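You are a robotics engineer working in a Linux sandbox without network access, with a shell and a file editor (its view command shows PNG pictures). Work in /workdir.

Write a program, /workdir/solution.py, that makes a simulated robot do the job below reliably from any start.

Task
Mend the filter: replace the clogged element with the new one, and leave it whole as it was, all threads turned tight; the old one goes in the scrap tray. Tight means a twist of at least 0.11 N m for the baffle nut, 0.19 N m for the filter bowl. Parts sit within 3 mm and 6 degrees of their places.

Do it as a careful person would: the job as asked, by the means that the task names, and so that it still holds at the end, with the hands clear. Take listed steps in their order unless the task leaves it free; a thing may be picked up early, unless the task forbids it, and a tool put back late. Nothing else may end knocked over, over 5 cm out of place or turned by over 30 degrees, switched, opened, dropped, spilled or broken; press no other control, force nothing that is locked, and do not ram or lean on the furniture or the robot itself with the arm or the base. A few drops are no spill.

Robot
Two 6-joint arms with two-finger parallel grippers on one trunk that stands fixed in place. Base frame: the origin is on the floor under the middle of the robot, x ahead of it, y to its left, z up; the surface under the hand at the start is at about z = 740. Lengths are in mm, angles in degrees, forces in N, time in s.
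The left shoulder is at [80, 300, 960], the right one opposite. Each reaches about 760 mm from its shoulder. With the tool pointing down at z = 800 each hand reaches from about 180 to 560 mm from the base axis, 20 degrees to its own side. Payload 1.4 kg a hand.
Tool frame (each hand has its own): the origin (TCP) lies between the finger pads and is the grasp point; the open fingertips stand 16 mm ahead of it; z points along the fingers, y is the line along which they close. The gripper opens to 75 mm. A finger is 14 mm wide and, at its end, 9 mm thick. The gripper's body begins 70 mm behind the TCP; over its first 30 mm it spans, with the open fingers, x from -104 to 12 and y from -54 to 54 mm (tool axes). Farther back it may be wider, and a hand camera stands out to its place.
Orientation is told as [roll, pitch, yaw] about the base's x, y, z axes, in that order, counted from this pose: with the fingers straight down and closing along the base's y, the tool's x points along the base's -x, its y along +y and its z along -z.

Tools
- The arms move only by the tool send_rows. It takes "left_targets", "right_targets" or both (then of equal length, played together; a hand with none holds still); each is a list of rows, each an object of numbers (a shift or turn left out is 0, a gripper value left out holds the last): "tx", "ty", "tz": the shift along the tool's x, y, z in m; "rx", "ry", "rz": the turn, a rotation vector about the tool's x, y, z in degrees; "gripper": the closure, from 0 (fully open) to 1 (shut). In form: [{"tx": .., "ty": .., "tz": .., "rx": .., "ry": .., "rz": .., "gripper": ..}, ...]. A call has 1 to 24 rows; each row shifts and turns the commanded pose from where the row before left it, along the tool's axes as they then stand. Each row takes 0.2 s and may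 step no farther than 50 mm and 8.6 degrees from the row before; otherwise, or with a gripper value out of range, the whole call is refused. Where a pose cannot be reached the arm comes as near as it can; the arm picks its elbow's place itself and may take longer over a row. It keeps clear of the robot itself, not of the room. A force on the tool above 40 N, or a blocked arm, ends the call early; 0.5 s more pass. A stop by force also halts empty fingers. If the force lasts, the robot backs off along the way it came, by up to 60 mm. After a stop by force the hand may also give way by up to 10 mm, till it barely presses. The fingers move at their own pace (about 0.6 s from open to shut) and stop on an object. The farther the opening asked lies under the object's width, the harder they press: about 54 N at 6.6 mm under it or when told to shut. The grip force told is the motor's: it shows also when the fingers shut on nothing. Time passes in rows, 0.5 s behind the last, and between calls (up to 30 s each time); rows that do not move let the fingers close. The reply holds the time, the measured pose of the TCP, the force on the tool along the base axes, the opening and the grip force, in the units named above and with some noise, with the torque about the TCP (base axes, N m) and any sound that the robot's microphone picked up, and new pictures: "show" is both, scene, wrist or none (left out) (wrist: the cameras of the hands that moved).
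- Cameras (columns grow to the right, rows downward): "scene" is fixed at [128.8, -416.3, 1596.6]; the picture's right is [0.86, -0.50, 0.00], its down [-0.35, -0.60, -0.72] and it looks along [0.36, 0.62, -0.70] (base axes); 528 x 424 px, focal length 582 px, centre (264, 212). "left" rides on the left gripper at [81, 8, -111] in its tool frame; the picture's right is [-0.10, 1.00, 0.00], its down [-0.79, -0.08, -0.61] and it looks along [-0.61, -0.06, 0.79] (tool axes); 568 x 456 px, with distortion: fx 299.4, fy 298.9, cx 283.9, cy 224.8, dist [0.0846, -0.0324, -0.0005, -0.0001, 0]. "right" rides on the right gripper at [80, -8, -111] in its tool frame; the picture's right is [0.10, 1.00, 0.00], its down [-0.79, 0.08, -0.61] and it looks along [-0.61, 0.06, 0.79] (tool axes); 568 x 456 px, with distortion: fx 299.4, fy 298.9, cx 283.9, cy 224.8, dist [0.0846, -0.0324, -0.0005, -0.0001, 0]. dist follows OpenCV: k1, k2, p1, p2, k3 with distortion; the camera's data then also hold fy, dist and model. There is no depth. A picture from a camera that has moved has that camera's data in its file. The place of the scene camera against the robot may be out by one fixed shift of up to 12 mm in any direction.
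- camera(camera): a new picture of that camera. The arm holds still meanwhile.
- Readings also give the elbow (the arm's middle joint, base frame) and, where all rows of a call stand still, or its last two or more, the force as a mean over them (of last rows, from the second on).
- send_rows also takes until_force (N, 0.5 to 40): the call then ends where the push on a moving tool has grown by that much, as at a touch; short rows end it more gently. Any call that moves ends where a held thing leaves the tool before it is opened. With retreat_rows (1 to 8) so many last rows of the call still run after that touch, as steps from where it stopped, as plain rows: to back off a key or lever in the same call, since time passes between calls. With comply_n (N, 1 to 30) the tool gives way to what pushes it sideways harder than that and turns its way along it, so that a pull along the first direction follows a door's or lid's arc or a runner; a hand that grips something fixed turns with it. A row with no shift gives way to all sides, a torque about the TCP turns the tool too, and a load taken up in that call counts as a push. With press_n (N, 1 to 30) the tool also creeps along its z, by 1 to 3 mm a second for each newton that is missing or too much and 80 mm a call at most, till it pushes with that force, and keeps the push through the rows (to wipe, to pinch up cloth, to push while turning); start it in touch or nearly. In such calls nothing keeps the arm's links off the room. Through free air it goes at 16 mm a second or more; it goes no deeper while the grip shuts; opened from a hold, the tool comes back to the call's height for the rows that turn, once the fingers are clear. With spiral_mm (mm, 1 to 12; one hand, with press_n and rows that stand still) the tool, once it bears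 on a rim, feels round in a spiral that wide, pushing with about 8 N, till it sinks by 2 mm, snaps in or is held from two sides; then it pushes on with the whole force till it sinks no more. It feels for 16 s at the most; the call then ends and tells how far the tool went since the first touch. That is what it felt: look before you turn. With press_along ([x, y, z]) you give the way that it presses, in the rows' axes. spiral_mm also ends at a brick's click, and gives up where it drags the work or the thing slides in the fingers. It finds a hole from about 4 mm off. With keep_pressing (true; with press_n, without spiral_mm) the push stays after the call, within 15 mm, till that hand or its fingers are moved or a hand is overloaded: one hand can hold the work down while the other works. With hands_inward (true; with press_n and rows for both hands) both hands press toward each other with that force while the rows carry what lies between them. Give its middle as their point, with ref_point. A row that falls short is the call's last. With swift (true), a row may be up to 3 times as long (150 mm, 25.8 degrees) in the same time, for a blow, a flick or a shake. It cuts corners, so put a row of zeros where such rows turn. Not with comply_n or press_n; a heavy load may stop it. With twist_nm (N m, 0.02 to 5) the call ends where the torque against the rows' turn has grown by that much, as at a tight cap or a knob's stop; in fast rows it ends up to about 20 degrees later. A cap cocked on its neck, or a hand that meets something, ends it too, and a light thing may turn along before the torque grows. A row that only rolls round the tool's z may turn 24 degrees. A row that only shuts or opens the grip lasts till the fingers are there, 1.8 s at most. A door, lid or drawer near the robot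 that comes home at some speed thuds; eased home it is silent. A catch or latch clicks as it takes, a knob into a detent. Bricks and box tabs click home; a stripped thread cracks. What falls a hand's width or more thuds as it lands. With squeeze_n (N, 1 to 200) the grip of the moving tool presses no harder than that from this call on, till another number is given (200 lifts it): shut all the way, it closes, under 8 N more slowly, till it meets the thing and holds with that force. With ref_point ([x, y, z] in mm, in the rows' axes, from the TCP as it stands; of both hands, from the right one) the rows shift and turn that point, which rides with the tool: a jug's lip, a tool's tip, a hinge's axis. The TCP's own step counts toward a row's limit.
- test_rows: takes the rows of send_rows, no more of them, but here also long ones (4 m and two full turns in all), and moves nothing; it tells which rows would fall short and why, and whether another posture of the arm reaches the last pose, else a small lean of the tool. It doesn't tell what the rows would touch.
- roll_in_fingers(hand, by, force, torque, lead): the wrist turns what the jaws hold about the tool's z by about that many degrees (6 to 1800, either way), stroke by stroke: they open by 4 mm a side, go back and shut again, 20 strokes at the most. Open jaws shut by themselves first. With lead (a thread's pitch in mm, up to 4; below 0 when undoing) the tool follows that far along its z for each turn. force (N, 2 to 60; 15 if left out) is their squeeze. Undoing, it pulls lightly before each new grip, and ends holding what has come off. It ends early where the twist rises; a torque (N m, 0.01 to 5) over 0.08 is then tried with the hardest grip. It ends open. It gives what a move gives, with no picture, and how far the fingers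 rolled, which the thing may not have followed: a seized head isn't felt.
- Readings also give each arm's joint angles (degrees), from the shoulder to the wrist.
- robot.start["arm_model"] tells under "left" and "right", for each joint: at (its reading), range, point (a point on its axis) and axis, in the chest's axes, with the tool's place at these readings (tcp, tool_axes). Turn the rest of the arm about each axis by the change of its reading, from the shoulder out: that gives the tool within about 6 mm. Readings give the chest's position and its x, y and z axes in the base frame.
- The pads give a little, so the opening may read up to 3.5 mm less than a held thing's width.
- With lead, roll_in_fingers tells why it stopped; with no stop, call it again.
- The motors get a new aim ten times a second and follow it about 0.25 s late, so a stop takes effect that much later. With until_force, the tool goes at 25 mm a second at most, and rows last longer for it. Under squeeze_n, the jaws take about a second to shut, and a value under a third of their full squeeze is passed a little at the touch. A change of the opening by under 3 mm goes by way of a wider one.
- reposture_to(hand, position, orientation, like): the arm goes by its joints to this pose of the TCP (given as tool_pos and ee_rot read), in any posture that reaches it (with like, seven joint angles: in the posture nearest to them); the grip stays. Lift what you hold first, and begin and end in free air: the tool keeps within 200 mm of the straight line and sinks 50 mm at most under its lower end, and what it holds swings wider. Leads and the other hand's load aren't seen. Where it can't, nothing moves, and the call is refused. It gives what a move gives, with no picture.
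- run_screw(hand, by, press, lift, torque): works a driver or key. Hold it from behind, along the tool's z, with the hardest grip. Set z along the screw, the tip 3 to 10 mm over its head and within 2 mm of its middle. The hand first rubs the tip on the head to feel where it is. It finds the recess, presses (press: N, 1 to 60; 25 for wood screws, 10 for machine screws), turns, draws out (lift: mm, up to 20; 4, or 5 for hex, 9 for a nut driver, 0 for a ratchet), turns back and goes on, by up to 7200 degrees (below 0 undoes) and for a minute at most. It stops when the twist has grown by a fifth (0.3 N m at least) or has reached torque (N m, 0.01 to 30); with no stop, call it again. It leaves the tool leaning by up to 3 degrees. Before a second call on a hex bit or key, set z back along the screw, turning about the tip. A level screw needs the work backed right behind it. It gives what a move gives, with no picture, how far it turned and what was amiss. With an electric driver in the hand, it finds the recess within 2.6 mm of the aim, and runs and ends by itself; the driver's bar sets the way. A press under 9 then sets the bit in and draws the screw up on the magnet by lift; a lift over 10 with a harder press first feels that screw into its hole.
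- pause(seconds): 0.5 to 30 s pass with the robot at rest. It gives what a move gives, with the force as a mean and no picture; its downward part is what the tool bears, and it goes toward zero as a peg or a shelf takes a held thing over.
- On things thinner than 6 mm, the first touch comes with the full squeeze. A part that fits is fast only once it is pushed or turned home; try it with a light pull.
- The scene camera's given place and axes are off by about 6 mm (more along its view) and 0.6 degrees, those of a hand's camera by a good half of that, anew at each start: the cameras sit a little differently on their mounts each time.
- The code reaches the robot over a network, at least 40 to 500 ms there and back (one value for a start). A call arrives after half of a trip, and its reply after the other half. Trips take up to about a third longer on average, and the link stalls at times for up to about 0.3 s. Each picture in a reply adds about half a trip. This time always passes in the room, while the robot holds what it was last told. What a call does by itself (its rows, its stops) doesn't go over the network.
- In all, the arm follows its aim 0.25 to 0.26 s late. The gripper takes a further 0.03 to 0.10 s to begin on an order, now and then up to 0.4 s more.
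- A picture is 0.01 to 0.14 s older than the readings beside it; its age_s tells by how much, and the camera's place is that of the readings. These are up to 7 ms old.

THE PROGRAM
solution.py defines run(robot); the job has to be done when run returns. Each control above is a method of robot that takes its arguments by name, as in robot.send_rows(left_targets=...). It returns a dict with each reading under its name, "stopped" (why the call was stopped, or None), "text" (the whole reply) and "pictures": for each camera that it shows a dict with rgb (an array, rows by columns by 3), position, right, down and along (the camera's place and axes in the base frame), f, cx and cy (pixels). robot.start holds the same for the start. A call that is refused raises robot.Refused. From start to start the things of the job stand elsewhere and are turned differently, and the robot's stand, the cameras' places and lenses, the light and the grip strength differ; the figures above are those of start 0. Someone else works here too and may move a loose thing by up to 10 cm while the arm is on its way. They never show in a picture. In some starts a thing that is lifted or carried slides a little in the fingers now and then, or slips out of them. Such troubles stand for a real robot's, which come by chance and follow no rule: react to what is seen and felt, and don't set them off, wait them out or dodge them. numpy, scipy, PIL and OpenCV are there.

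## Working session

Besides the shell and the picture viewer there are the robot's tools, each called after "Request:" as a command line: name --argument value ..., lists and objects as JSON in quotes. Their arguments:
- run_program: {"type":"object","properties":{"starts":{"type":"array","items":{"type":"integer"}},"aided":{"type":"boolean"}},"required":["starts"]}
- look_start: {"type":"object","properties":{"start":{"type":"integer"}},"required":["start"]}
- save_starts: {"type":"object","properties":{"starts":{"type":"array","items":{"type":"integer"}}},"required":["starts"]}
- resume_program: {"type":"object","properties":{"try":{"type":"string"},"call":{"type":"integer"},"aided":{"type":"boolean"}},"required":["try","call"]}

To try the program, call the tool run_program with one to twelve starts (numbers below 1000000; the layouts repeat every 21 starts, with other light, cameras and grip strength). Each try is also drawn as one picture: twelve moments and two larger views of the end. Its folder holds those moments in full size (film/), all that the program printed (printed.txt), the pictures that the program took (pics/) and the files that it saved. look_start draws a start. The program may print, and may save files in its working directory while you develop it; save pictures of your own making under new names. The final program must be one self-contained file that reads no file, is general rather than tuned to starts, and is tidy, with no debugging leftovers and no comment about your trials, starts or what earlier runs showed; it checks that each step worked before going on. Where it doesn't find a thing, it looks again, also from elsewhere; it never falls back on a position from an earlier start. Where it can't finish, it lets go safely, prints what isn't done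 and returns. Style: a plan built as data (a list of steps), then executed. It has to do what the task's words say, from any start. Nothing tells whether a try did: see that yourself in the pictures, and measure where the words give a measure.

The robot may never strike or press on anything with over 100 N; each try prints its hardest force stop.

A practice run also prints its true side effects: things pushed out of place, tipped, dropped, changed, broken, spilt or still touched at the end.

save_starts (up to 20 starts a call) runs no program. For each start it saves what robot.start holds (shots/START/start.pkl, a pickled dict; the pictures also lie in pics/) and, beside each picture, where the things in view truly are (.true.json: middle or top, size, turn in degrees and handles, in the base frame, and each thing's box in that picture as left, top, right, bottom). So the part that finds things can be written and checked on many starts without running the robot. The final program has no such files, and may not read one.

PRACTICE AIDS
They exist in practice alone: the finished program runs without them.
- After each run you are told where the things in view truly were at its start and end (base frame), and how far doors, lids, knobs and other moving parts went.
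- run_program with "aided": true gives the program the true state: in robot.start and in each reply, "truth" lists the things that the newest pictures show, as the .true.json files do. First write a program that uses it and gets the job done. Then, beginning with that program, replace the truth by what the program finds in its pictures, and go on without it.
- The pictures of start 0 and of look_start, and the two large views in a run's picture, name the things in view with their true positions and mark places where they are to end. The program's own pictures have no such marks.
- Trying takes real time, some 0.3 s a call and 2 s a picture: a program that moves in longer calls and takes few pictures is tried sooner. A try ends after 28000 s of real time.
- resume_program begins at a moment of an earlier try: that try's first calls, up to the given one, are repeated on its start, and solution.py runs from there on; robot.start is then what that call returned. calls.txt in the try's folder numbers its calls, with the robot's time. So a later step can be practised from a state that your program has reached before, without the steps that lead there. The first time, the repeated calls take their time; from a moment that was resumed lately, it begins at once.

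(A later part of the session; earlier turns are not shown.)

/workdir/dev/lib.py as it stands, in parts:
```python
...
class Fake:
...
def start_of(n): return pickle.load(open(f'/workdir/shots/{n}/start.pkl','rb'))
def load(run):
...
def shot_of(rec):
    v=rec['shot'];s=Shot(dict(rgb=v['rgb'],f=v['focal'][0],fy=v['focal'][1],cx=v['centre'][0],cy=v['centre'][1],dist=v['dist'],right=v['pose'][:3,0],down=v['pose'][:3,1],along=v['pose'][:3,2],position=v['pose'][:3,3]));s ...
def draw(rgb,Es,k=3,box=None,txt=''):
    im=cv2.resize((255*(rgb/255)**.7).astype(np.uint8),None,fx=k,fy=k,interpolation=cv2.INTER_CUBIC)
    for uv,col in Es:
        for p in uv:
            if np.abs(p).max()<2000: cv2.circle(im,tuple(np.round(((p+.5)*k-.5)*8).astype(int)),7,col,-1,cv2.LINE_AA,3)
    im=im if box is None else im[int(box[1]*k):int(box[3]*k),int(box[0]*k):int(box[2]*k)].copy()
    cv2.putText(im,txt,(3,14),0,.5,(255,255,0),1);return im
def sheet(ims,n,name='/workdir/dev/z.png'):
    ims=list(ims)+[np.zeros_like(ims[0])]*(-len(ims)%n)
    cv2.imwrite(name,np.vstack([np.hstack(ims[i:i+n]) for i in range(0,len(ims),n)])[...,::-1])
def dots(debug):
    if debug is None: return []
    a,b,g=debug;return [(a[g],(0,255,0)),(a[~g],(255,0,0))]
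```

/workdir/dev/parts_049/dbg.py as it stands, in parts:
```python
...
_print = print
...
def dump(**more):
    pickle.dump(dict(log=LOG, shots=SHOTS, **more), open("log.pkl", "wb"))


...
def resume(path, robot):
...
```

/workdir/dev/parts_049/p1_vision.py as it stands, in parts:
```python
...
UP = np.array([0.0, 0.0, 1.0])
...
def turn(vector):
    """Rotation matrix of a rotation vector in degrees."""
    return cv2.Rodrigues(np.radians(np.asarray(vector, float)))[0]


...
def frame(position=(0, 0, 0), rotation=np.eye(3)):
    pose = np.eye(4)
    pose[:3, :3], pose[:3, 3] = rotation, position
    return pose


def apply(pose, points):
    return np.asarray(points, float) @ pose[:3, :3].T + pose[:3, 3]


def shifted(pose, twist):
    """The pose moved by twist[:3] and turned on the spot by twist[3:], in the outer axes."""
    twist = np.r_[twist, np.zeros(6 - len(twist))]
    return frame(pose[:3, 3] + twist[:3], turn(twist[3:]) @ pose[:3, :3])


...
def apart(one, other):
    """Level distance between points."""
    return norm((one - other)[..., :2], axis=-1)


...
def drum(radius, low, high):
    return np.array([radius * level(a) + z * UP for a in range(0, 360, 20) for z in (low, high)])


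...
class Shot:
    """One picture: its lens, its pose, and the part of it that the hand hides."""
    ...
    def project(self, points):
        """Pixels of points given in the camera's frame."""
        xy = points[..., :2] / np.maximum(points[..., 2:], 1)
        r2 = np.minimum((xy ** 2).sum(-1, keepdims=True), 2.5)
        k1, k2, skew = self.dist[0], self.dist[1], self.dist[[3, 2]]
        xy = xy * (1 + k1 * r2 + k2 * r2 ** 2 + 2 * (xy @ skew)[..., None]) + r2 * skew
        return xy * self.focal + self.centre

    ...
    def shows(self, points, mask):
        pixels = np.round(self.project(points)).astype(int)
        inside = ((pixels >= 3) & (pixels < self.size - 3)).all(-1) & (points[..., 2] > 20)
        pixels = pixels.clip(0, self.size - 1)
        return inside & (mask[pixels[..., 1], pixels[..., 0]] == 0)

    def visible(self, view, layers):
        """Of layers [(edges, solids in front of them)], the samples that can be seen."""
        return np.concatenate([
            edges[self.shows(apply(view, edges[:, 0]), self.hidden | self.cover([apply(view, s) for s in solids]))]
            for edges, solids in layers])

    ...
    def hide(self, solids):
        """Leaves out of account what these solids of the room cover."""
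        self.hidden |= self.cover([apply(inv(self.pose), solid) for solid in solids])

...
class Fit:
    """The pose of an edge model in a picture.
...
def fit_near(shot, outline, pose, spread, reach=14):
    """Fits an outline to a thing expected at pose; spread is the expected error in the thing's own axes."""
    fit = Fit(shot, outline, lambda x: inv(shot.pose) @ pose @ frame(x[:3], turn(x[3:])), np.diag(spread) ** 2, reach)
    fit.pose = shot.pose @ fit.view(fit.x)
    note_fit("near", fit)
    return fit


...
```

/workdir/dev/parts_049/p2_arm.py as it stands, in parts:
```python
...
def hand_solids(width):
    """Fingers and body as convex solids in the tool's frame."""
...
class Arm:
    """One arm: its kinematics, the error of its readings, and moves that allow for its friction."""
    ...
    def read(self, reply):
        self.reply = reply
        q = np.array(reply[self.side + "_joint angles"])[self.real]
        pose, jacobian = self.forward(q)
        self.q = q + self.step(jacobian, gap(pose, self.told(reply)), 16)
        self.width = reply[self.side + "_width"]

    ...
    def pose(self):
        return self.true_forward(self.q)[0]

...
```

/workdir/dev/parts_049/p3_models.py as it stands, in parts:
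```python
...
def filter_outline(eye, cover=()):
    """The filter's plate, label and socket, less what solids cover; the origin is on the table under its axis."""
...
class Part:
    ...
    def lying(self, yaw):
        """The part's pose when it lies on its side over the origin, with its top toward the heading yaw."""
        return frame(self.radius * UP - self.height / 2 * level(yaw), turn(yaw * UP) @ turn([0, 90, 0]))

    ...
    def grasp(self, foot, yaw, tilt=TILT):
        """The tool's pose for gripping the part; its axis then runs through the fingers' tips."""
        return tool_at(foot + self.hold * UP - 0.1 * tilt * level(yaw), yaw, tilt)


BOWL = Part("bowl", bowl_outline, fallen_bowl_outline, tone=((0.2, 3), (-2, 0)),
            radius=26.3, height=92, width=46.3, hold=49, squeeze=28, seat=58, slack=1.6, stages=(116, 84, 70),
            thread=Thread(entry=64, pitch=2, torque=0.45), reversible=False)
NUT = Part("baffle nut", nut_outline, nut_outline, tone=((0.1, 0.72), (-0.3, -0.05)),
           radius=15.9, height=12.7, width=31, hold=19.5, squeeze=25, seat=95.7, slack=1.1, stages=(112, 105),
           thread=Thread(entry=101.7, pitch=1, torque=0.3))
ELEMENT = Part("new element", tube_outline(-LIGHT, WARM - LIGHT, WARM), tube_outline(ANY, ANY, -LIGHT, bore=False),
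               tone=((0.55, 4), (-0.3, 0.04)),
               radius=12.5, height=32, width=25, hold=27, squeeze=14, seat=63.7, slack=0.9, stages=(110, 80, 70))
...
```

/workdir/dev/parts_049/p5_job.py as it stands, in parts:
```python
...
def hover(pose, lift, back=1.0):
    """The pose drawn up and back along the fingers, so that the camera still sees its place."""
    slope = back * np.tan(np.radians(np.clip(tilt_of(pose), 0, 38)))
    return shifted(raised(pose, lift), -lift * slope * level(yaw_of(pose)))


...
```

View /workdir/dev/z.png

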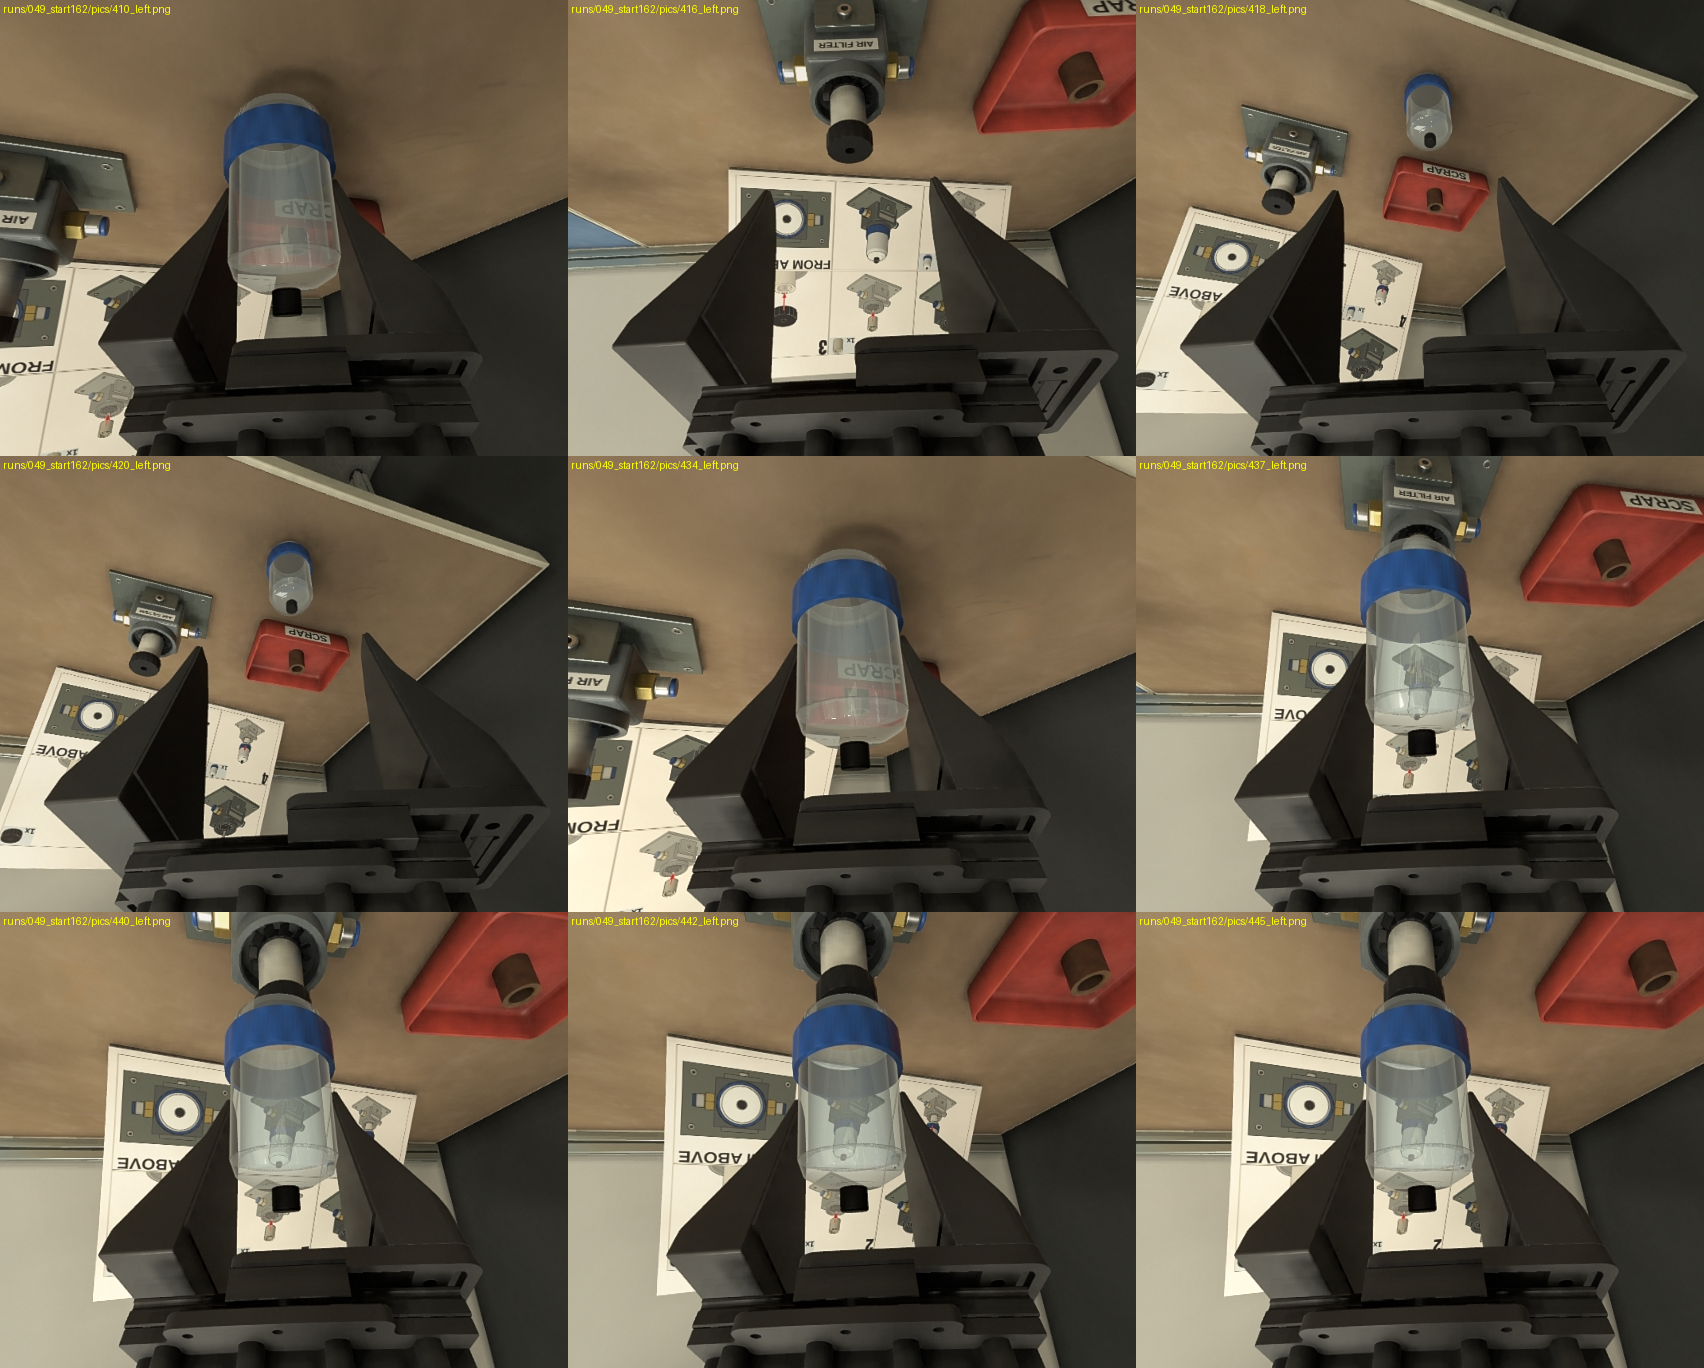

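```bash
cd /workdir && cat dev/lib.py dev/mk.sh dev/whole.py; sed -n 1,124p parts/dbg.py; cat runs/049_start162/pics/442_left.json; ls runs | tail -40 | tr '\n' ' '
```

```text
import pickle,sys,glob
for f in sorted(glob.glob('/workdir/parts/p*.py'))+['/workdir/parts/dbg.py']: exec(compile(open(f).read(),f,'exec'))
class Fake:
    def __init__(s,start): s.start=start
def start_of(n): return pickle.load(open(f'/workdir/shots/{n}/start.pkl','rb'))
def load(run):
    p=glob.glob(f'/workdir/runs/{run}/log.pkl') or glob.glob(f'/workdir/runs/{run}*/log.pkl')
    d=pickle.load(open(p[0],'rb'))
    b=p[0].replace('log.pkl','shots.bin')
    if os.path.exists(b):
        f=open(b,'rb')
        for r in d['shots']:
            a,h=pickle.load(f);r['shot']['rgb']=cv2.imdecode(a,-1);r['shot']['hidden']=cv2.imdecode(h,-1)
    return d
def shot_of(rec):
    v=rec['shot'];s=Shot(dict(rgb=v['rgb'],f=v['focal'][0],fy=v['focal'][1],cx=v['centre'][0],cy=v['centre'][1],dist=v['dist'],right=v['pose'][:3,0],down=v['pose'][:3,1],along=v['pose'][:3,2],position=v['pose'][:3,3]));s.hidden=v['hidden'];return s
def draw(rgb,Es,k=3,box=None,txt=''):
    im=cv2.resize((255*(rgb/255)**.7).astype(np.uint8),None,fx=k,fy=k,interpolation=cv2.INTER_CUBIC)
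    for uv,col in Es:
        for p in uv:
            if np.abs(p).max()<2000: cv2.circle(im,tuple(np.round(((p+.5)*k-.5)*8).astype(int)),7,col,-1,cv2.LINE_AA,3)
    im=im if box is None else im[int(box[1]*k):int(box[3]*k),int(box[0]*k):int(box[2]*k)].copy()
    cv2.putText(im,txt,(3,14),0,.5,(255,255,0),1);return im
def sheet(ims,n,name='/workdir/dev/z.png'):
    ims=list(ims)+[np.zeros_like(ims[0])]*(-len(ims)%n)
    cv2.imwrite(name,np.vstack([np.hstack(ims[i:i+n]) for i in range(0,len(ims),n)])[...,::-1])
def dots(debug):
    if debug is None: return []
    a,b,g=debug;return [(a[g],(0,255,0)),(a[~g],(255,0,0))]
cd /workdir; cat parts/p[1-6]*.py parts/dbg.py "$@" > solution.py; python3 -m py_compile solution.py


real_run = run


def run(robot):
    try:
        real_run(Spy(robot))
    finally:
        dump()


import pickle, os
np.set_printoptions(precision=2, suppress=True, linewidth=220)
LOG = []
SHOTS = []
QUIET = [False]
_print = print


def print(*a, **k):
    if __name__ == "<run_path>":
        with open("debug.txt", "a") as f:
            _print(*a, file=f)
        if not str(a[0]).startswith(("Trouble", "Not done", "The ", "FAILED")):
            return
    _print(*a, **k)


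def note(arm, reply):
    h = arm.side
    r = {k: v for k, v in reply.items() if k not in ("pictures", "arm_model")}
    LOG.append(dict(side=h, q=arm.q.copy(), aim=arm.aim_q.copy(), pose=arm.pose, reply=r, error=arm.error.copy()))
    extra = [x for x in reply["text"].split("\n") if not x.startswith(("left_", "right_", "time", "chest", "left joints", "right joints"))]
    if not QUIET[0] or extra or reply["stopped"]:
        print(f"  {arm.robot.count} t={reply['time']:.1f} {h[0]} p={arm.pose[:3, 3]} lead={arm.aim_q - arm.q} F={reply[h + '_force']} T={reply[h + '_ft_torque']} w={arm.width} g={reply[h + '_grasp_force']}", reply["stopped"] or "", extra or "")


def note_shot(arm, shot):
    shot.index = len(SHOTS)
    with open("shots.bin", "ab") as f:
        pickle.dump((cv2.imencode(".png", shot.rgb)[1], cv2.imencode(".png", shot.hidden)[1]), f)
    SHOTS.append(dict(side=arm.side, shot=dict(vars(shot), surfaces=None, channels=None, rgb=None, hidden=None), q=arm.q.copy(), width=arm.width, mount=arm.mount, told=arm.forward(arm.q)[0], pose=arm.pose, time=arm.reply["time"], truth=getattr(arm.robot, "last_truth", None), fits=[]))


def note_fit(name, fit):
    if fit.share > .5 or name != "near": print(f"  fit#{getattr(fit.shot, 'index', -1)} {name} x={fit.x} share={fit.share:.2f} n={fit.count} merit={fit.merit:.2f}")
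    if hasattr(fit.shot, "index"):
        SHOTS[fit.shot.index]["fits"].append((name, fit.view(fit.x), getattr(fit, "debug", None), fit.share))


class Spy:
    def __init__(self, robot):
        self.robot, self.start, self.Refused = robot, robot.start, robot.Refused
        self.last_truth = robot.start.get("truth")
        self.count = 0

    def __getattr__(self, name):
        def call(**kw):
            r = getattr(self.robot, name)(**kw)
            self.count += 1
            if "truth" in r:
                self.last_truth = r["truth"]
            return r
        return call


def truth(robot, name):
    for t in robot.last_truth or []:
        if t["name"] == name and "centre" in t:
            return t


def show_truth(robot, *names):
    for n in names:
        t = truth(robot, n)
        if t:
            print("  TRUTH", n, t["centre"], "yaw", t["yaw"], "tilt", t["tilt"], t["foot_top_z"])


def dump(**more):
    pickle.dump(dict(log=LOG, shots=SHOTS, **more), open("log.pkl", "wb"))


def checkpoint(name, robot, state):
    class P(pickle.Pickler):
        def persistent_id(self, o):
            if o is robot: return ("robot", "")
            if isinstance(o, Part): return ("global", next(k for k in ("BOWL", "NUT", "CLOGGED", "ELEMENT") if globals()[k] is o))
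            if isinstance(o, type) and o.__name__ in CLASSES: return ("global", o.__name__)
    with open(f"cp_{name}.pkl", "wb") as f:
        P(f).dump((robot.count, state))
    print(f"CHECKPOINT {name} call {robot.count}")


def resume(path, robot):
    import glob
    class U(pickle.Unpickler):
        def persistent_load(self, k):
            return robot if k[0] == "robot" else globals()[k[1]]
    count, state = U(open(glob.glob("/workdir/runs/" + path)[0], "rb")).load()
    if robot is not None:
        robot.count = count
    return state


CLASSES = ("Arm", "Job", "Bench")


def restore(path, robot):
    import glob
    robot.count, state = pickle.load(open(glob.glob("/workdir/runs/" + path)[0], "rb"))
    def build(o):
        if isinstance(o, dict) and "__class__" in o:
            new = object.__new__(globals()[o["__class__"]])
            vars(new).update({k: build(v) for k, v in o.items() if k != "__class__"}, robot=robot)
            return new
        return {k: build(v) for k, v in o.items()} if isinstance(o, dict) else [build(v) for v in o] if isinstance(o, list) else o
    return build(state)


def note_text(text):
    print("   ", text)


def note_truth(robot):
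    print("  TRUTH", *[f"{t['name']} {t['centre']} y{t['yaw']} t{t['tilt']} {t['foot_top_z']} |" for t in robot.last_truth or [] if "centre" in t and t["name"] in ("baffle nut", "filter bowl", "element", "clogged element") and t["centre"][2] > 795])


def note_action(job, step, action):
    import time
    name = f"{PLAN.index(step) if step in PLAN else 99}_{action.__name__}"
    print("=====", step.name, name, "t =", max(a.reply["time"] for a in job.arms), "wall", time.strftime("%H:%M:%S"), "cpu %.0f" % time.process_time(), "MB", __import__("resource").getrusage(0).ru_maxrss // 1024)
    checkpoint(name + (f"_{job.robot.count}" if os.path.exists(f"cp_{name}.pkl") else ""), job.robot, job)
{"position": [336.1, 20.7, 965.9], "right": [0.6138, 0.7839, 0.0936], "down": [0.2293, -0.2905, 0.929], "along": [0.7555, -0.5487, -0.3581], "f": 299.4, "cx": 283.9, "cy": 224.8, "fy": 298.9, "dist": [0.0846, -0.0324, -0.0005, -0.0001, 0], "model": "radial", "age_s": 0.136}046_start158 046_start159 046_start160 046_start161 047_start0 047_start1 047_start10 047_start13 047_start2 047_start3 047_start4 047_start5 047_start6 047_start7 047_start8 047_start9 048_start0 048_start1 048_start10 048_start13 048_start2 048_start3 048_start4 048_start5 048_start6 048_start7 048_start8 048_start9 049_start162 049_start163 049_start164 049_start165 049_start166 049_start167 049_start168 049_start169 049_start170 049_start171 049_start172 049_start173 
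```

```bash
cd /workdir && cat > dev/mg.py <<'E'
import os
exec(open('dev/lib.py').read())
import re
# margins of the locate fits in the logged whole runs
rows=[]
for d in sorted(glob.glob('runs/04[1-6]_start*/debug.txt')):
    act=''
    for l in open(d):
        if l.startswith('====='): act=l.split(' t =')[0][6:]
        m=re.match(r'\s*fit#(\d+) locate .* share=([\d.]+) n=(\d+)',l)
        if m: rows.append((d.split('/')[1],act,int(m[1]),float(m[2]),int(m[3])))
from collections import defaultdict
by=defaultdict(list)
for r in rows: by[r[1]].append(r)
for a,rs in by.items():
    n=np.array([r[4] for r in rs]); s=np.array([r[3] for r in rs])
    bad=(s<np.where(n>=22,.65,.85))|(n<10)
    _print(f'{a:55s} N={len(rs):4d} bad={bad.sum():3d} n min/5%/med {n.min()} {np.percentile(n,5):.0f} {np.median(n):.0f}  share min/5% {s.min():.2f} {np.percentile(s,5):.2f}')
_print([r for r in rows if 'put_on' in r[1] and r[4]<24])
E
python3 dev/mg.py; grep -l "filter isn't where" runs/0[34]*/printed.txt
```

```text
survey the bench 0_map_bench                            N= 130 bad=  0 n min/5%/med 69 87 129  share min/5% 0.93 0.95
unscrew the bowl 1_take_off                             N= 335 bad=  0 n min/5%/med 17 22 51  share min/5% 0.89 0.95
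unscrew the baffle nut 2_take_off                       N= 420 bad=  0 n min/5%/med 28 37 50  share min/5% 0.82 0.90
scrap the clogged element 3_take_off                    N= 210 bad=  0 n min/5%/med 39 52 82  share min/5% 0.82 0.88
fit the new element 4_fetch                             N=  52 bad=  0 n min/5%/med 28 39 95  share min/5% 0.68 0.94
fit the new element 4_put_on                            N= 356 bad=  0 n min/5%/med 38 52 74  share min/5% 0.83 0.88
fit the new element 4_leave_seated                      N=  42 bad=  0 n min/5%/med 53 58 84  share min/5% 0.86 0.89
screw the baffle nut on 5_fetch                         N=  44 bad=  0 n min/5%/med 55 64 104  share min/5% 0.94 0.97
screw the baffle nut on 5_put_on                        N= 236 bad=  0 n min/5%/med 41 61 70  share min/5% 0.83 0.90
screw the baffle nut on 5_run_down                      N= 128 bad=  0 n min/5%/med 39 44 52  share min/5% 0.81 0.87
screw the baffle nut on 5_tighten                       N=  64 bad=  0 n min/5%/med 41 46 53  share min/5% 0.82 0.88
screw the baffle nut on 5_leave_seated                  N=  32 bad=  0 n min/5%/med 69 70 78  share min/5% 0.92 0.93
screw the bowl on 6_fetch                               N=  38 bad=  0 n min/5%/med 64 79 106  share min/5% 0.97 0.97
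screw the bowl on 6_put_on                              N= 341 bad=  0 n min/5%/med 26 36 53  share min/5% 0.87 0.93
screw the bowl on 6_run_down                            N=  64 bad=  0 n min/5%/med 31 34 38  share min/5% 0.90 0.94
screw the bowl on 6_tighten                             N=  32 bad=  0 n min/5%/med 33 34 39  share min/5% 0.94 0.94
screw the bowl on 6_leave_seated                        N=  32 bad=  0 n min/5%/med 59 59 70  share min/5% 0.90 0.99
unscrew the baffle nut 2_set_aside                      N=   2 bad=  0 n min/5%/med 74 75 86  share min/5% 0.96 0.96
[]
runs/049_start162/printed.txt
```

```bash
cd /workdir && cat > dev/mg2.py <<'E'
import os,json
exec(open('dev/lib.py').read())
from PIL import Image
def shot_file(p):
    d=json.load(open(p+'.json')); d['rgb']=np.array(Image.open(p+'.png').convert('RGB')); return Shot(d)
place=frame([437,-55,740],turn([0,0,-45]))
ims=[]
for n in (437,440,442,445,449,451,454,457,459):
    s=shot_file(f'runs/049_start162/pics/{n}_left')
    best=None
    # bowl fit for the cover
    for z in range(100,190,10):
        for dx in (-40,-20,0):
            f=fit_near(s,bowl_outline,frame([437+dx*.7,-55-dx*.7,740+z]),[10,10,10,3,3,.01],30)
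            if best is None or f.merit>best.merit: best=f
    cover=[apply(inv(place),apply(best.pose,BOWL.solid))]
    f=Fit(s,lambda e:filter_outline(e,cover),lambda x:inv(shifted(s.pose,x))@place,np.diag([8,8,8,2.5,2.5,2.5])**2,44)
    _print(n,'bowl',best.pose[:3,3],round(best.share,2),'filter',f.x,round(f.share,2),f.count, s.pose[:3,3], s.pose[:3,2])
    ims.append(draw(s.rgb,dots(getattr(f,'debug',None)),k=2,box=(130,0,430,200),txt=str(n)))
sheet(ims,3)
E
python3 dev/mg2.py
```

```text
  fit#-1 near x=[-10.68  -9.51   1.48  -1.64   3.69   0.  ] share=0.52 n=29 merit=0.39
  fit#-1 near x=[-11.85  -5.02   6.36   4.6    8.17   0.  ] share=0.55 n=31 merit=0.46
  fit#-1 near x=[-10.69  -9.5   -8.57  -1.62   3.72   0.  ] share=0.52 n=29 merit=0.38
  fit#-1 near x=[-11.62   1.66  -3.71  11.61   8.92  -0.  ] share=0.70 n=39 merit=0.50
  fit#-1 near x=[-17.37   3.15  -1.96   4.97   3.79  -0.  ] share=1.00 n=56 merit=0.92
  fit#-1 near x=[-17.36   3.15 -11.95   4.95   3.77  -0.  ] share=1.00 n=56 merit=0.91
437 bowl [391.63 -23.85 878.04] 1.0 filter [-3.54 -7.18 -3.41 -2.35 -0.01  3.51] 1.0 49 [299.7  44.4 996.3] [ 0.72 -0.54 -0.44]
  fit#-1 near x=[ 0.85  5.04  6.12  9.95  6.46 -0.  ] share=0.66 n=37 merit=0.56
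  fit#-1 near x=[-4.31  6.32  5.09  4.5   2.44 -0.  ] share=0.84 n=47 merit=0.78
  fit#-1 near x=[ 8.59 -7.16 -2.2   3.07  0.74  0.  ] share=1.00 n=56 merit=0.94
  fit#-1 near x=[-5.39  6.81 -2.21  3.03  0.69 -0.  ] share=1.00 n=56 merit=0.94
  fit#-1 near x=[ -5.4    6.81 -12.21   3.04   0.71  -0.  ] share=1.00 n=56 merit=0.93
440 bowl [431.59 -48.16 857.8 ] 1.0 filter [-1.61 -3.66 -2.02 -1.08 -0.4  -0.69] 0.91 31 [333.   23.4 968.4] [ 0.74 -0.55 -0.38]
  fit#-1 near x=[ 0.99  8.62 -7.3   0.01 -2.05 -0.  ] share=0.58 n=11 merit=0.44
  fit#-1 near x=[ 1.08  4.13 18.34  2.66 -0.72 -0.  ] share=1.00 n=56 merit=0.93
  fit#-1 near x=[ 1.07  4.13  8.35  2.65 -0.72 -0.  ] share=1.00 n=56 merit=0.94
  fit#-1 near x=[ 8.69 -5.08 11.14 -1.77 -7.43 -0.  ] share=0.52 n=29 merit=0.43
  fit#-1 near x=[ 1.06  4.14 -1.64  2.65 -0.72 -0.  ] share=1.00 n=56 merit=0.94
  fit#-1 near x=[  1.07   4.14 -11.64   2.65  -0.72  -0.  ] share=1.00 n=56 merit=0.94
442 bowl [438.06 -50.86 858.36] 1.0 filter [ 0.35 -4.57 -1.42 -0.66 -0.37 -1.36] 0.85 17 [336.1  20.7 965.9] [ 0.76 -0.55 -0.36]
  fit#-1 near x=[ 0.37  8.14 -7.43 -0.13 -1.84  0.  ] share=0.53 n=10 merit=0.43
  fit#-1 near x=[ 0.54  3.87 18.25  2.67 -0.66 -0.  ] share=1.00 n=56 merit=0.93
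  fit#-1 near x=[ 0.55  3.87  8.27  2.66 -0.69 -0.  ] share=1.00 n=56 merit=0.94
  fit#-1 near x=[ 0.55  3.89 -1.74  2.69 -0.66 -0.  ] share=1.00 n=56 merit=0.95
  fit#-1 near x=[  0.55   3.87 -11.72   2.65  -0.7   -0.  ] share=1.00 n=56 merit=0.94
445 bowl [437.55 -51.11 858.26] 1.0 filter [ 1.61 -7.01  1.3  -0.21  0.58 -0.1 ] 0.75 21 [335.8  20.6 965.9] [ 0.75 -0.55 -0.36]
  fit#-1 near x=[ 1.35  6.87  9.79 10.18  6.54 -0.  ] share=0.66 n=37 merit=0.55
  fit#-1 near x=[-3.66  8.06  8.65  4.66  2.57 -0.  ] share=0.88 n=49 merit=0.77
  fit#-1 near x=[ 9.19 -5.38  1.42  3.23  0.87 -0.  ] share=1.00 n=56 merit=0.94
  fit#-1 near x=[-4.79  8.6   1.42  3.2   0.84 -0.  ] share=1.00 n=56 merit=0.94
  fit#-1 near x=[ 9.18 -5.38 -8.57  3.23  0.88 -0.  ] share=1.00 n=56 merit=0.93
  fit#-1 near x=[-4.79  8.59 -8.58  3.19  0.83 -0.  ] share=1.00 n=56 merit=0.93
  fit#-1 near x=[ 3.16 -0.85 -5.53 -1.48 -5.81 -0.  ] share=0.52 n=29 merit=0.47
449 bowl [432.21 -46.4  861.42] 1.0 filter [-1.86 -2.52 -4.29 -1.59 -0.81 -0.62] 0.97 33 [334.3  25.4 972.5] [ 0.74 -0.55 -0.38]
  fit#-1 near x=[ 3.47  3.43 11.49 10.49  5.13 -0.  ] share=0.73 n=41 merit=0.57
  fit#-1 near x=[-2.3   6.63 13.41  2.86  0.38 -0.  ] share=1.00 n=56 merit=0.93
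  fit#-1 near x=[11.68 -7.32  3.42  2.91  0.41 -0.  ] share=1.00 n=56 merit=0.93
  fit#-1 near x=[-2.31  6.65  3.42  2.88  0.38 -0.  ] share=1.00 n=56 merit=0.94
  fit#-1 near x=[-2.32  6.66 -6.58  2.89  0.4  -0.  ] share=1.00 n=56 merit=0.94
  fit#-1 near x=[ -2.3    6.63 -16.58   2.84   0.35  -0.  ] share=1.00 n=56 merit=0.92
451 bowl [434.68 -48.34 863.42] 1.0 filter [-2.24 -4.42 -2.99 -0.66 -0.81 -1.02] 0.91 21 [349.8  39.2 973.9] [ 0.64 -0.67 -0.38]
  fit#-1 near x=[-13.12  -0.66   9.18   4.99   8.19   0.  ] share=0.55 n=31 merit=0.45
  fit#-1 near x=[-14.05  -0.3   -0.23   4.9    8.71  -0.  ] share=0.52 n=29 merit=0.45
  fit#-1 near x=[-12.82   5.49  -9.45  10.4    7.08  -0.  ] share=0.70 n=39 merit=0.56
  fit#-1 near x=[-18.03   6.58 -10.27   4.73   2.92  -0.  ] share=0.77 n=43 merit=0.69
454 bowl [390.97 -20.42 879.73] 0.77 filter [-3.88 -7.21 -3.07 -2.49  0.    3.46] 1.0 53 [292.5  51.6 994.5] [ 0.74 -0.55 -0.39]
  fit#-1 near x=[ 0.81  4.92  4.87  9.78  6.33 -0.  ] share=0.68 n=38 merit=0.56
  fit#-1 near x=[ 8.67 -7.17  6.5   2.91  0.41 -0.  ] share=1.00 n=56 merit=0.93
  fit#-1 near x=[-4.18  6.25  3.79  4.32  2.08 -0.  ] share=0.86 n=48 merit=0.76
  fit#-1 near x=[ 8.68 -7.2  -3.5   2.9   0.4  -0.  ] share=1.00 n=56 merit=0.93
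  fit#-1 near x=[-5.31  6.81 -3.5   2.89  0.39 -0.  ] share=1.00 n=56 merit=0.93
  fit#-1 near x=[ 2.27 -2.82 -0.5  -2.3  -5.87  0.  ] share=0.52 n=29 merit=0.46
  fit#-1 near x=[ -5.3    6.81 -13.49   2.89   0.37  -0.  ] share=1.00 n=56 merit=0.93
457 bowl [431.68 -48.2  856.5 ] 1.0 filter [-1.36 -3.57 -2.21 -1.2  -0.41 -0.64] 0.97 33 [332.9  24.3 966.3] [ 0.74 -0.56 -0.38]
  fit#-1 near x=[-0.96  5.39 17.02  2.88 -0.67 -0.  ] share=1.00 n=56 merit=0.93
  fit#-1 near x=[-0.95  5.38  7.03  2.85 -0.69 -0.  ] share=1.00 n=56 merit=0.94
  fit#-1 near x=[-0.95  5.38 -2.96  2.85 -0.71 -0.  ] share=1.00 n=56 merit=0.94
  fit#-1 near x=[ -0.96   5.39 -12.96   2.85  -0.71  -0.  ] share=1.00 n=56 merit=0.93
459 bowl [436.05 -49.62 857.04] 1.0 filter [ 0.41 -3.22 -0.91 -0.81 -0.39 -1.18] 0.96 24 [334.7  22.3 964.9] [ 0.75 -0.55 -0.36]
```

View /workdir/dev/z.png

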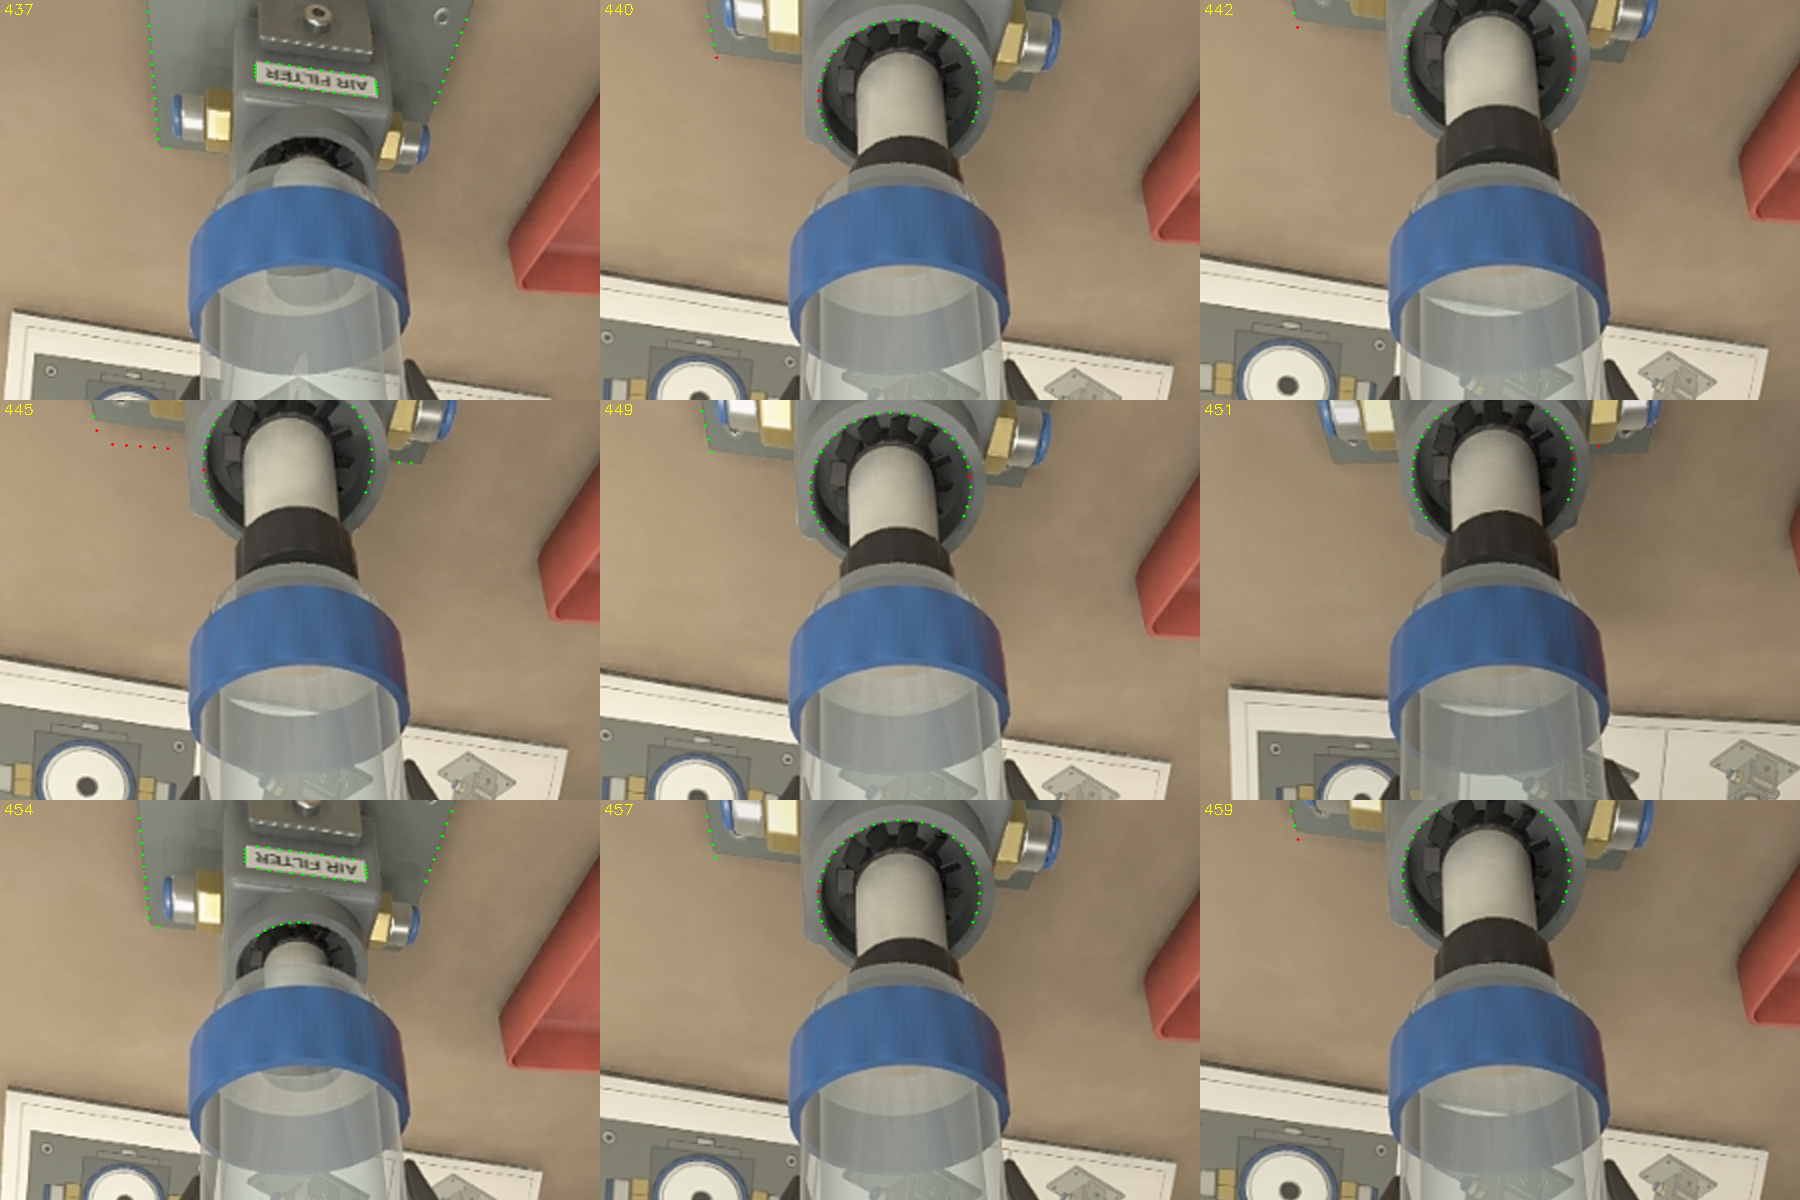

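```bash
cd /workdir && cat > dev/mg3.py <<'E'
import os,json
exec(open('dev/lib.py').read())
st=start_of(0); arm=Arm(Fake(st),'left'); s=Shot(st['pictures']['left'])
place=frame([498,70,740])
for part in (BOWL,NUT,ELEMENT):
  _print(part.name)
  for dh in (0,10):
    for tilt in (14,20,30,34,38,42,46):
        out=[]
        s.hidden=s.cover([apply(inv(arm.mount),x) for x in hand_solids(part.width)],3)
        g=shifted(part.grasp(np.zeros(3),0,tilt),dh*UP); grip=inv(g)
        poses=[hover(shifted(frame([498,70,740+70])@g,[0,0,0]),80)]+[frame([498,70,740+z+2])@g for z in part.stages]
        for p in poses:
            s.pose=p@arm.mount
            cover=[apply(inv(place),apply(p@grip,part.solid))]
            v=inv(s.pose)@place
            out.append(len(s.visible(v,filter_outline(inv(v)[:3,3],cover))))
        _print('  dh',dh,'tilt',tilt,out)
E
python3 dev/mg3.py; grep -h "^    foot" runs/04[1-6]_start*/debug.txt | awk '{print $NF}' | sort -n | awk '{a[NR]=$1} END{print a[1],a[int(NR*.05)],a[int(NR*.5)],a[int(NR*.95)],a[NR]}'; grep -h "best_pose" runs/04[1-6]_start*/debug.txt | awk '{print $NF}' | sort -n | uniq -c | tr '\n' ';'
```

```text
bowl
  dh 0 tilt 14 [110, 82, 88, 77]
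  dh 0 tilt 20 [85, 77, 64, 51]
  dh 0 tilt 30 [72, 31, 61, 42]
  dh 0 tilt 34 [70, 30, 58, 39]
  dh 0 tilt 38 [67, 24, 45, 42]
  dh 0 tilt 42 [45, 17, 41, 42]
  dh 0 tilt 46 [30, 13, 34, 42]
  dh 10 tilt 14 [103, 85, 84, 75]
  dh 10 tilt 20 [85, 79, 66, 45]
  dh 10 tilt 30 [65, 30, 55, 40]
  dh 10 tilt 34 [63, 21, 40, 36]
  dh 10 tilt 38 [52, 15, 26, 31]
  dh 10 tilt 42 [30, 11, 26, 21]
  dh 10 tilt 46 [30, 6, 28, 24]
baffle nut
  dh 0 tilt 14 [112, 103, 107]
  dh 0 tilt 20 [102, 75, 75]
  dh 0 tilt 30 [80, 68, 70]
  dh 0 tilt 34 [79, 66, 68]
  dh 0 tilt 38 [78, 53, 64]
  dh 0 tilt 42 [72, 44, 57]
  dh 0 tilt 46 [67, 38, 47]
  dh 10 tilt 14 [114, 98, 102]
  dh 10 tilt 20 [96, 76, 74]
  dh 10 tilt 30 [78, 65, 68]
  dh 10 tilt 34 [77, 48, 62]
  dh 10 tilt 38 [75, 35, 47]
  dh 10 tilt 42 [68, 30, 40]
  dh 10 tilt 46 [58, 30, 31]
new element
  dh 0 tilt 14 [113, 100, 101, 101]
  dh 0 tilt 20 [98, 74, 92, 99]
  dh 0 tilt 30 [78, 68, 75, 77]
  dh 0 tilt 34 [77, 57, 72, 76]
  dh 0 tilt 38 [75, 45, 70, 74]
  dh 0 tilt 42 [70, 34, 68, 74]
  dh 0 tilt 46 [62, 30, 67, 69]
  dh 10 tilt 14 [114, 95, 103, 101]
  dh 10 tilt 20 [92, 79, 83, 92]
  dh 10 tilt 30 [76, 53, 72, 75]
  dh 10 tilt 34 [75, 38, 70, 72]
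  dh 10 tilt 38 [72, 30, 66, 70]
  dh 10 tilt 42 [65, 30, 64, 68]
  dh 10 tilt 46 [45, 30, 60, 67]
21.1 27.1 29.7 31.3 35.2
      1 -12;      1 -10;      1 17;      3 27;     10 28;     37 29;    185 30;     25 31;      1 32;      3 34;
```

```bash
cd /workdir && cat dev/nf.py dev/nf2.py dev/near.py dev/ed.py; ls runs/*/shots.bin | awk -F/ '{print $2}' | cut -c1-3 | uniq -c
```

```text
exec(open('/workdir/dev/lib.py').read())
note_fit=lambda *a:None
for s,idx,c,yaw in ((6,(39,40),[290,38,740],97),(7,(41,42),[308,177,740],None)):
    d=load(f'048_start{s}');job=resume(f'048_start{s}/cp_3_drop.pkl',None);b=job.bench
    for i in idx:
        sh=shot_of(d['shots'][i]);sh.hide([apply(b.filter,drum(32,0,160))]);part=CLOGGED;c=np.array(c,float)
        og=b.depth(b.heights(part)<40)>8
        print(s,i,'open',b.value_at(og,c),'bare',sh.bare_round(c,part.room(part.lying(0))))
        for y in range(0,180,30):
            post=part.lying(y)
            sp=likely_spots(sh,part.outline_at(post),2,lambda spots:b.value_at(og,spots)&sh.bare_round(spots,part.room(post)))
            away=frame(c,turn(heading(c-sh.pose[:3,3])*UP));pose=away@post
            f=fit_near(sh,part.outline_at(frame(rotation=pose[:3,:3])),frame(pose[:3,3]),[8,8,4,4,4,15],30)
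            r=resting(sh,part,pose,False)
            print('  ',y,[x[:2].round().tolist() for x in sp],f'share {f.share:.2f} n {f.count}',f.x.round(),r and looks_like(sh,part,r.pose))
exec(open('/workdir/dev/lib.py').read())
note_fit=lambda *a:None
ims=[]
for s,i,c in ((6,39,[281,33,740]),(7,41,[309,165,740])):
    d=load(f'048_start{s}');sh=shot_of(d['shots'][i]);part=CLOGGED;c=np.array(c,float)
    p=sh.project(apply(inv(sh.pose),[c+12*UP]))[0];box=(p[0]-40,p[1]-40,p[0]+40,p[1]+40)
    for y in (30,45,60,75):
        pose=frame(c,turn(heading(c-sh.pose[:3,3])*UP))@part.lying(y)
        f=fit_near(sh,part.outline_at(frame(rotation=pose[:3,:3])),frame(pose[:3,3]),[8,8,4,4,4,15],30)
        ims.append(draw(sh.rgb,dots(f.debug),5,box,f'{y} {f.share:.2f} {f.count} {f.x.round()}')[:395,:395])
sheet(ims,4)
real_run = run


RNG = np.random.default_rng()
DROPPED = set()


def dropper(key, chance):
    def drop(job, part):
        if key in DROPPED:
            return
        arm = job.holder(part)
        if arm is None: return
        DROPPED.add(key)
        if RNG.uniform() > chance: return
        r, a = RNG.uniform(5, 65), arm.radial(job.axis) + 180 + RNG.uniform(-70, 70)
        spot = job.axis + r * level(a)
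        job.travel(arm, arm.holding_at(spot + 145 * UP, arm.radial(spot)))
        arm.load = None
        arm.jaws(75)
        arm.jaws(0)
        arm.load = part
        arm.look()
        T = [t for t in job.robot.last_truth or [] if "centre" in t and t["name"] == {"bowl": "filter bowl", "new element": "element"}.get(part.name, part.name)]
        where = [(apply(inv(job.bench.filter), t["centre"]).round(), t["tilt"]) for t in T]
        print(f"The drop {key} at {apply(inv(job.bench.filter), spot).round()} lands {where}")
        raise Trouble("dropped on purpose")
    drop.__name__ = "drop"
    return drop


def run(robot):
    for i, step in enumerate(PLAN):
        acts = list(step.actions)
        for before in (Job.set_aside, Job.scrap, Job.put_on):
            if before in acts:
                acts.insert(acts.index(before), dropper((step.parts[0].name, i), 0.35 if i == 1 else 0.7))
        PLAN[i] = Step(step.name, tuple(acts), step.parts)
    try:
        real_run(Spy(robot))
    finally:
        dump()
P1,P2,P3,P4,P5,P6=['/workdir/parts/'+n for n in ('p1_vision.py','p2_arm.py','p3_models.py','p4_bench.py','p5_job.py','p6_plan.py')]
def sub(path, old, new, count=1):
    s=open(path).read(); assert s.count(old)==count, (path, s.count(old), old); open(path,'w').write(s.replace(old,new))
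      6 025
      5 026
      1 027
     11 028
      6 029
     12 030
     12 031
      4 032
      1 033
     11 034
      2 035
     12 037
      1 038
      8 039
      8 041
     12 042
      4 043
      6 044
     12 046
     12 048
```

```bash
cd /workdir && nproc && cat > dev/ly2.py <<'E'
exec(open('/workdir/dev/lib.py').read())
import re
out=[]
for p in sorted(glob.glob('/workdir/runs/0*/log.pkl')):
    run=p.split('/')[-2]
    if run<'028': continue
    try: d=pickle.load(open(p,'rb'))
    except Exception as e: _print(run,e); continue
    for i,r in enumerate(d['shots']):
        for t in r['truth'] or []:
            if t['name']=='clogged element' and 'centre' in t and t['tilt']>60 and t['centre'][2]<770 and t['centre'][2]>740:
                out.append((run,i,np.round(t['centre']).tolist(),t['yaw'],round(r['pose'][2,3]-740),round(r['width'])))
from itertools import groupby
for k,g in groupby(out,key=lambda o:o[0]):
    g=list(g); _print(k,len(g),[(o[1],o[2][:2],o[4]) for o in g if o[4]>220][:14])
E
python3 dev/ly2.py
```

```text
2
030_start17 6 [(47, [413.0, 319.0], 251), (48, [413.0, 319.0], 246)]
030_start2 39 [(47, [404.0, 315.0], 250), (48, [404.0, 315.0], 246), (54, [414.0, 311.0], 249), (55, [414.0, 311.0], 247), (63, [389.0, 298.0], 247), (69, [396.0, 265.0], 251), (70, [396.0, 265.0], 247), (86, [402.0, 362.0], 252), (87, [402.0, 362.0], 246), (88, [402.0, 362.0], 249), (89, [402.0, 362.0], 247), (90, [402.0, 362.0], 248), (91, [402.0, 362.0], 250), (99, [389.0, 298.0], 246)]
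030_start9 11 [(48, [393.0, 81.0], 251), (49, [393.0, 81.0], 247), (57, [554.0, 209.0], 251)]
048_start6 55 [(37, [290.0, 38.0], 248), (38, [290.0, 38.0], 249), (39, [290.0, 38.0], 253), (40, [290.0, 38.0], 247), (41, [290.0, 38.0], 251), (42, [290.0, 38.0], 250), (43, [290.0, 38.0], 250), (44, [290.0, 38.0], 250), (45, [290.0, 38.0], 253), (47, [290.0, 38.0], 244), (48, [290.0, 38.0], 246), (49, [290.0, 38.0], 251), (50, [290.0, 38.0], 250), (51, [290.0, 38.0], 249)]
048_start7 107 [(37, [308.0, 177.0], 246), (38, [308.0, 177.0], 251), (39, [308.0, 177.0], 250), (40, [308.0, 177.0], 250), (41, [308.0, 177.0], 249), (42, [308.0, 177.0], 250), (43, [308.0, 177.0], 246), (44, [308.0, 177.0], 251), (45, [308.0, 177.0], 251), (46, [308.0, 177.0], 246), (48, [308.0, 177.0], 247), (49, [308.0, 177.0], 251), (50, [308.0, 177.0], 249), (51, [308.0, 177.0], 249)]
048_start8 21 [(40, [342.0, -71.0], 250), (41, [342.0, -71.0], 246), (42, [342.0, -71.0], 248), (50, [342.0, -71.0], 248), (58, [547.0, 211.0], 249)]
```

```bash
cd /workdir && cat > dev/ly3.py <<'E'
exec(open('/workdir/dev/lib.py').read())
import time
note_fit=lambda *a:None
def bench_of(run,d):
    cps=sorted(glob.glob(f'/workdir/runs/{run}/cp_3_*.pkl'))
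    try:
        b=resume(cps[0].split('runs/')[1],None).bench
    except Exception as e:
        _print('no cp',run,e); return None
    b.fitted=[]
    return b
SET=[]
for run in ('030_start17','030_start2','030_start9','048_start6','048_start7','048_start8'):
    d=load(run); b=bench_of(run,d); seen=[]
    for i,r in enumerate(d['shots']):
        T=[t for t in r['truth'] or [] if t['name']=='clogged element' and 'centre' in t and t['tilt']>60 and 740<t['centre'][2]<770]
        if not T or r['pose'][2,3]-740<220: continue
        c=np.array(T[0]['centre'],float); sh=shot_of(r); sh.hide([apply(b.filter,drum(32,0,160))])
        if not sh.shows(apply(inv(sh.pose),c+drum(14,-10,10)),sh.hidden).all(): continue
        if any(apart(c,c2)<3 and norm(p-sh.pose[:3,3])<15 for c2,p in seen): continue
        seen.append((c,sh.pose[:3,3]))
        SET.append((run,i,c,dict(r,fits=None),b))
pickle.dump([(a,i,c,r,{k:(v if k not in('spots','fitted','scrapped') else None) for k,v in vars(b).items()}) for a,i,c,r,b in SET],open('/workdir/dev/lying.pkl','wb'))
ims=[]
for run,i,c,r,b in SET:
    sh=shot_of(r);p=sh.project(apply(inv(sh.pose),[c]))[0].clip([40,40],[528,416])
    ims.append(draw(sh.rgb,[],3,(int(p[0])-40,int(p[1])-40,int(p[0])+40,int(p[1])+40),f'{run[:3]}_{run[9:]} {i}'))
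_print(len(ims)); sheet(ims,7)
E
python3 dev/ly3.py
```

```text
29
```

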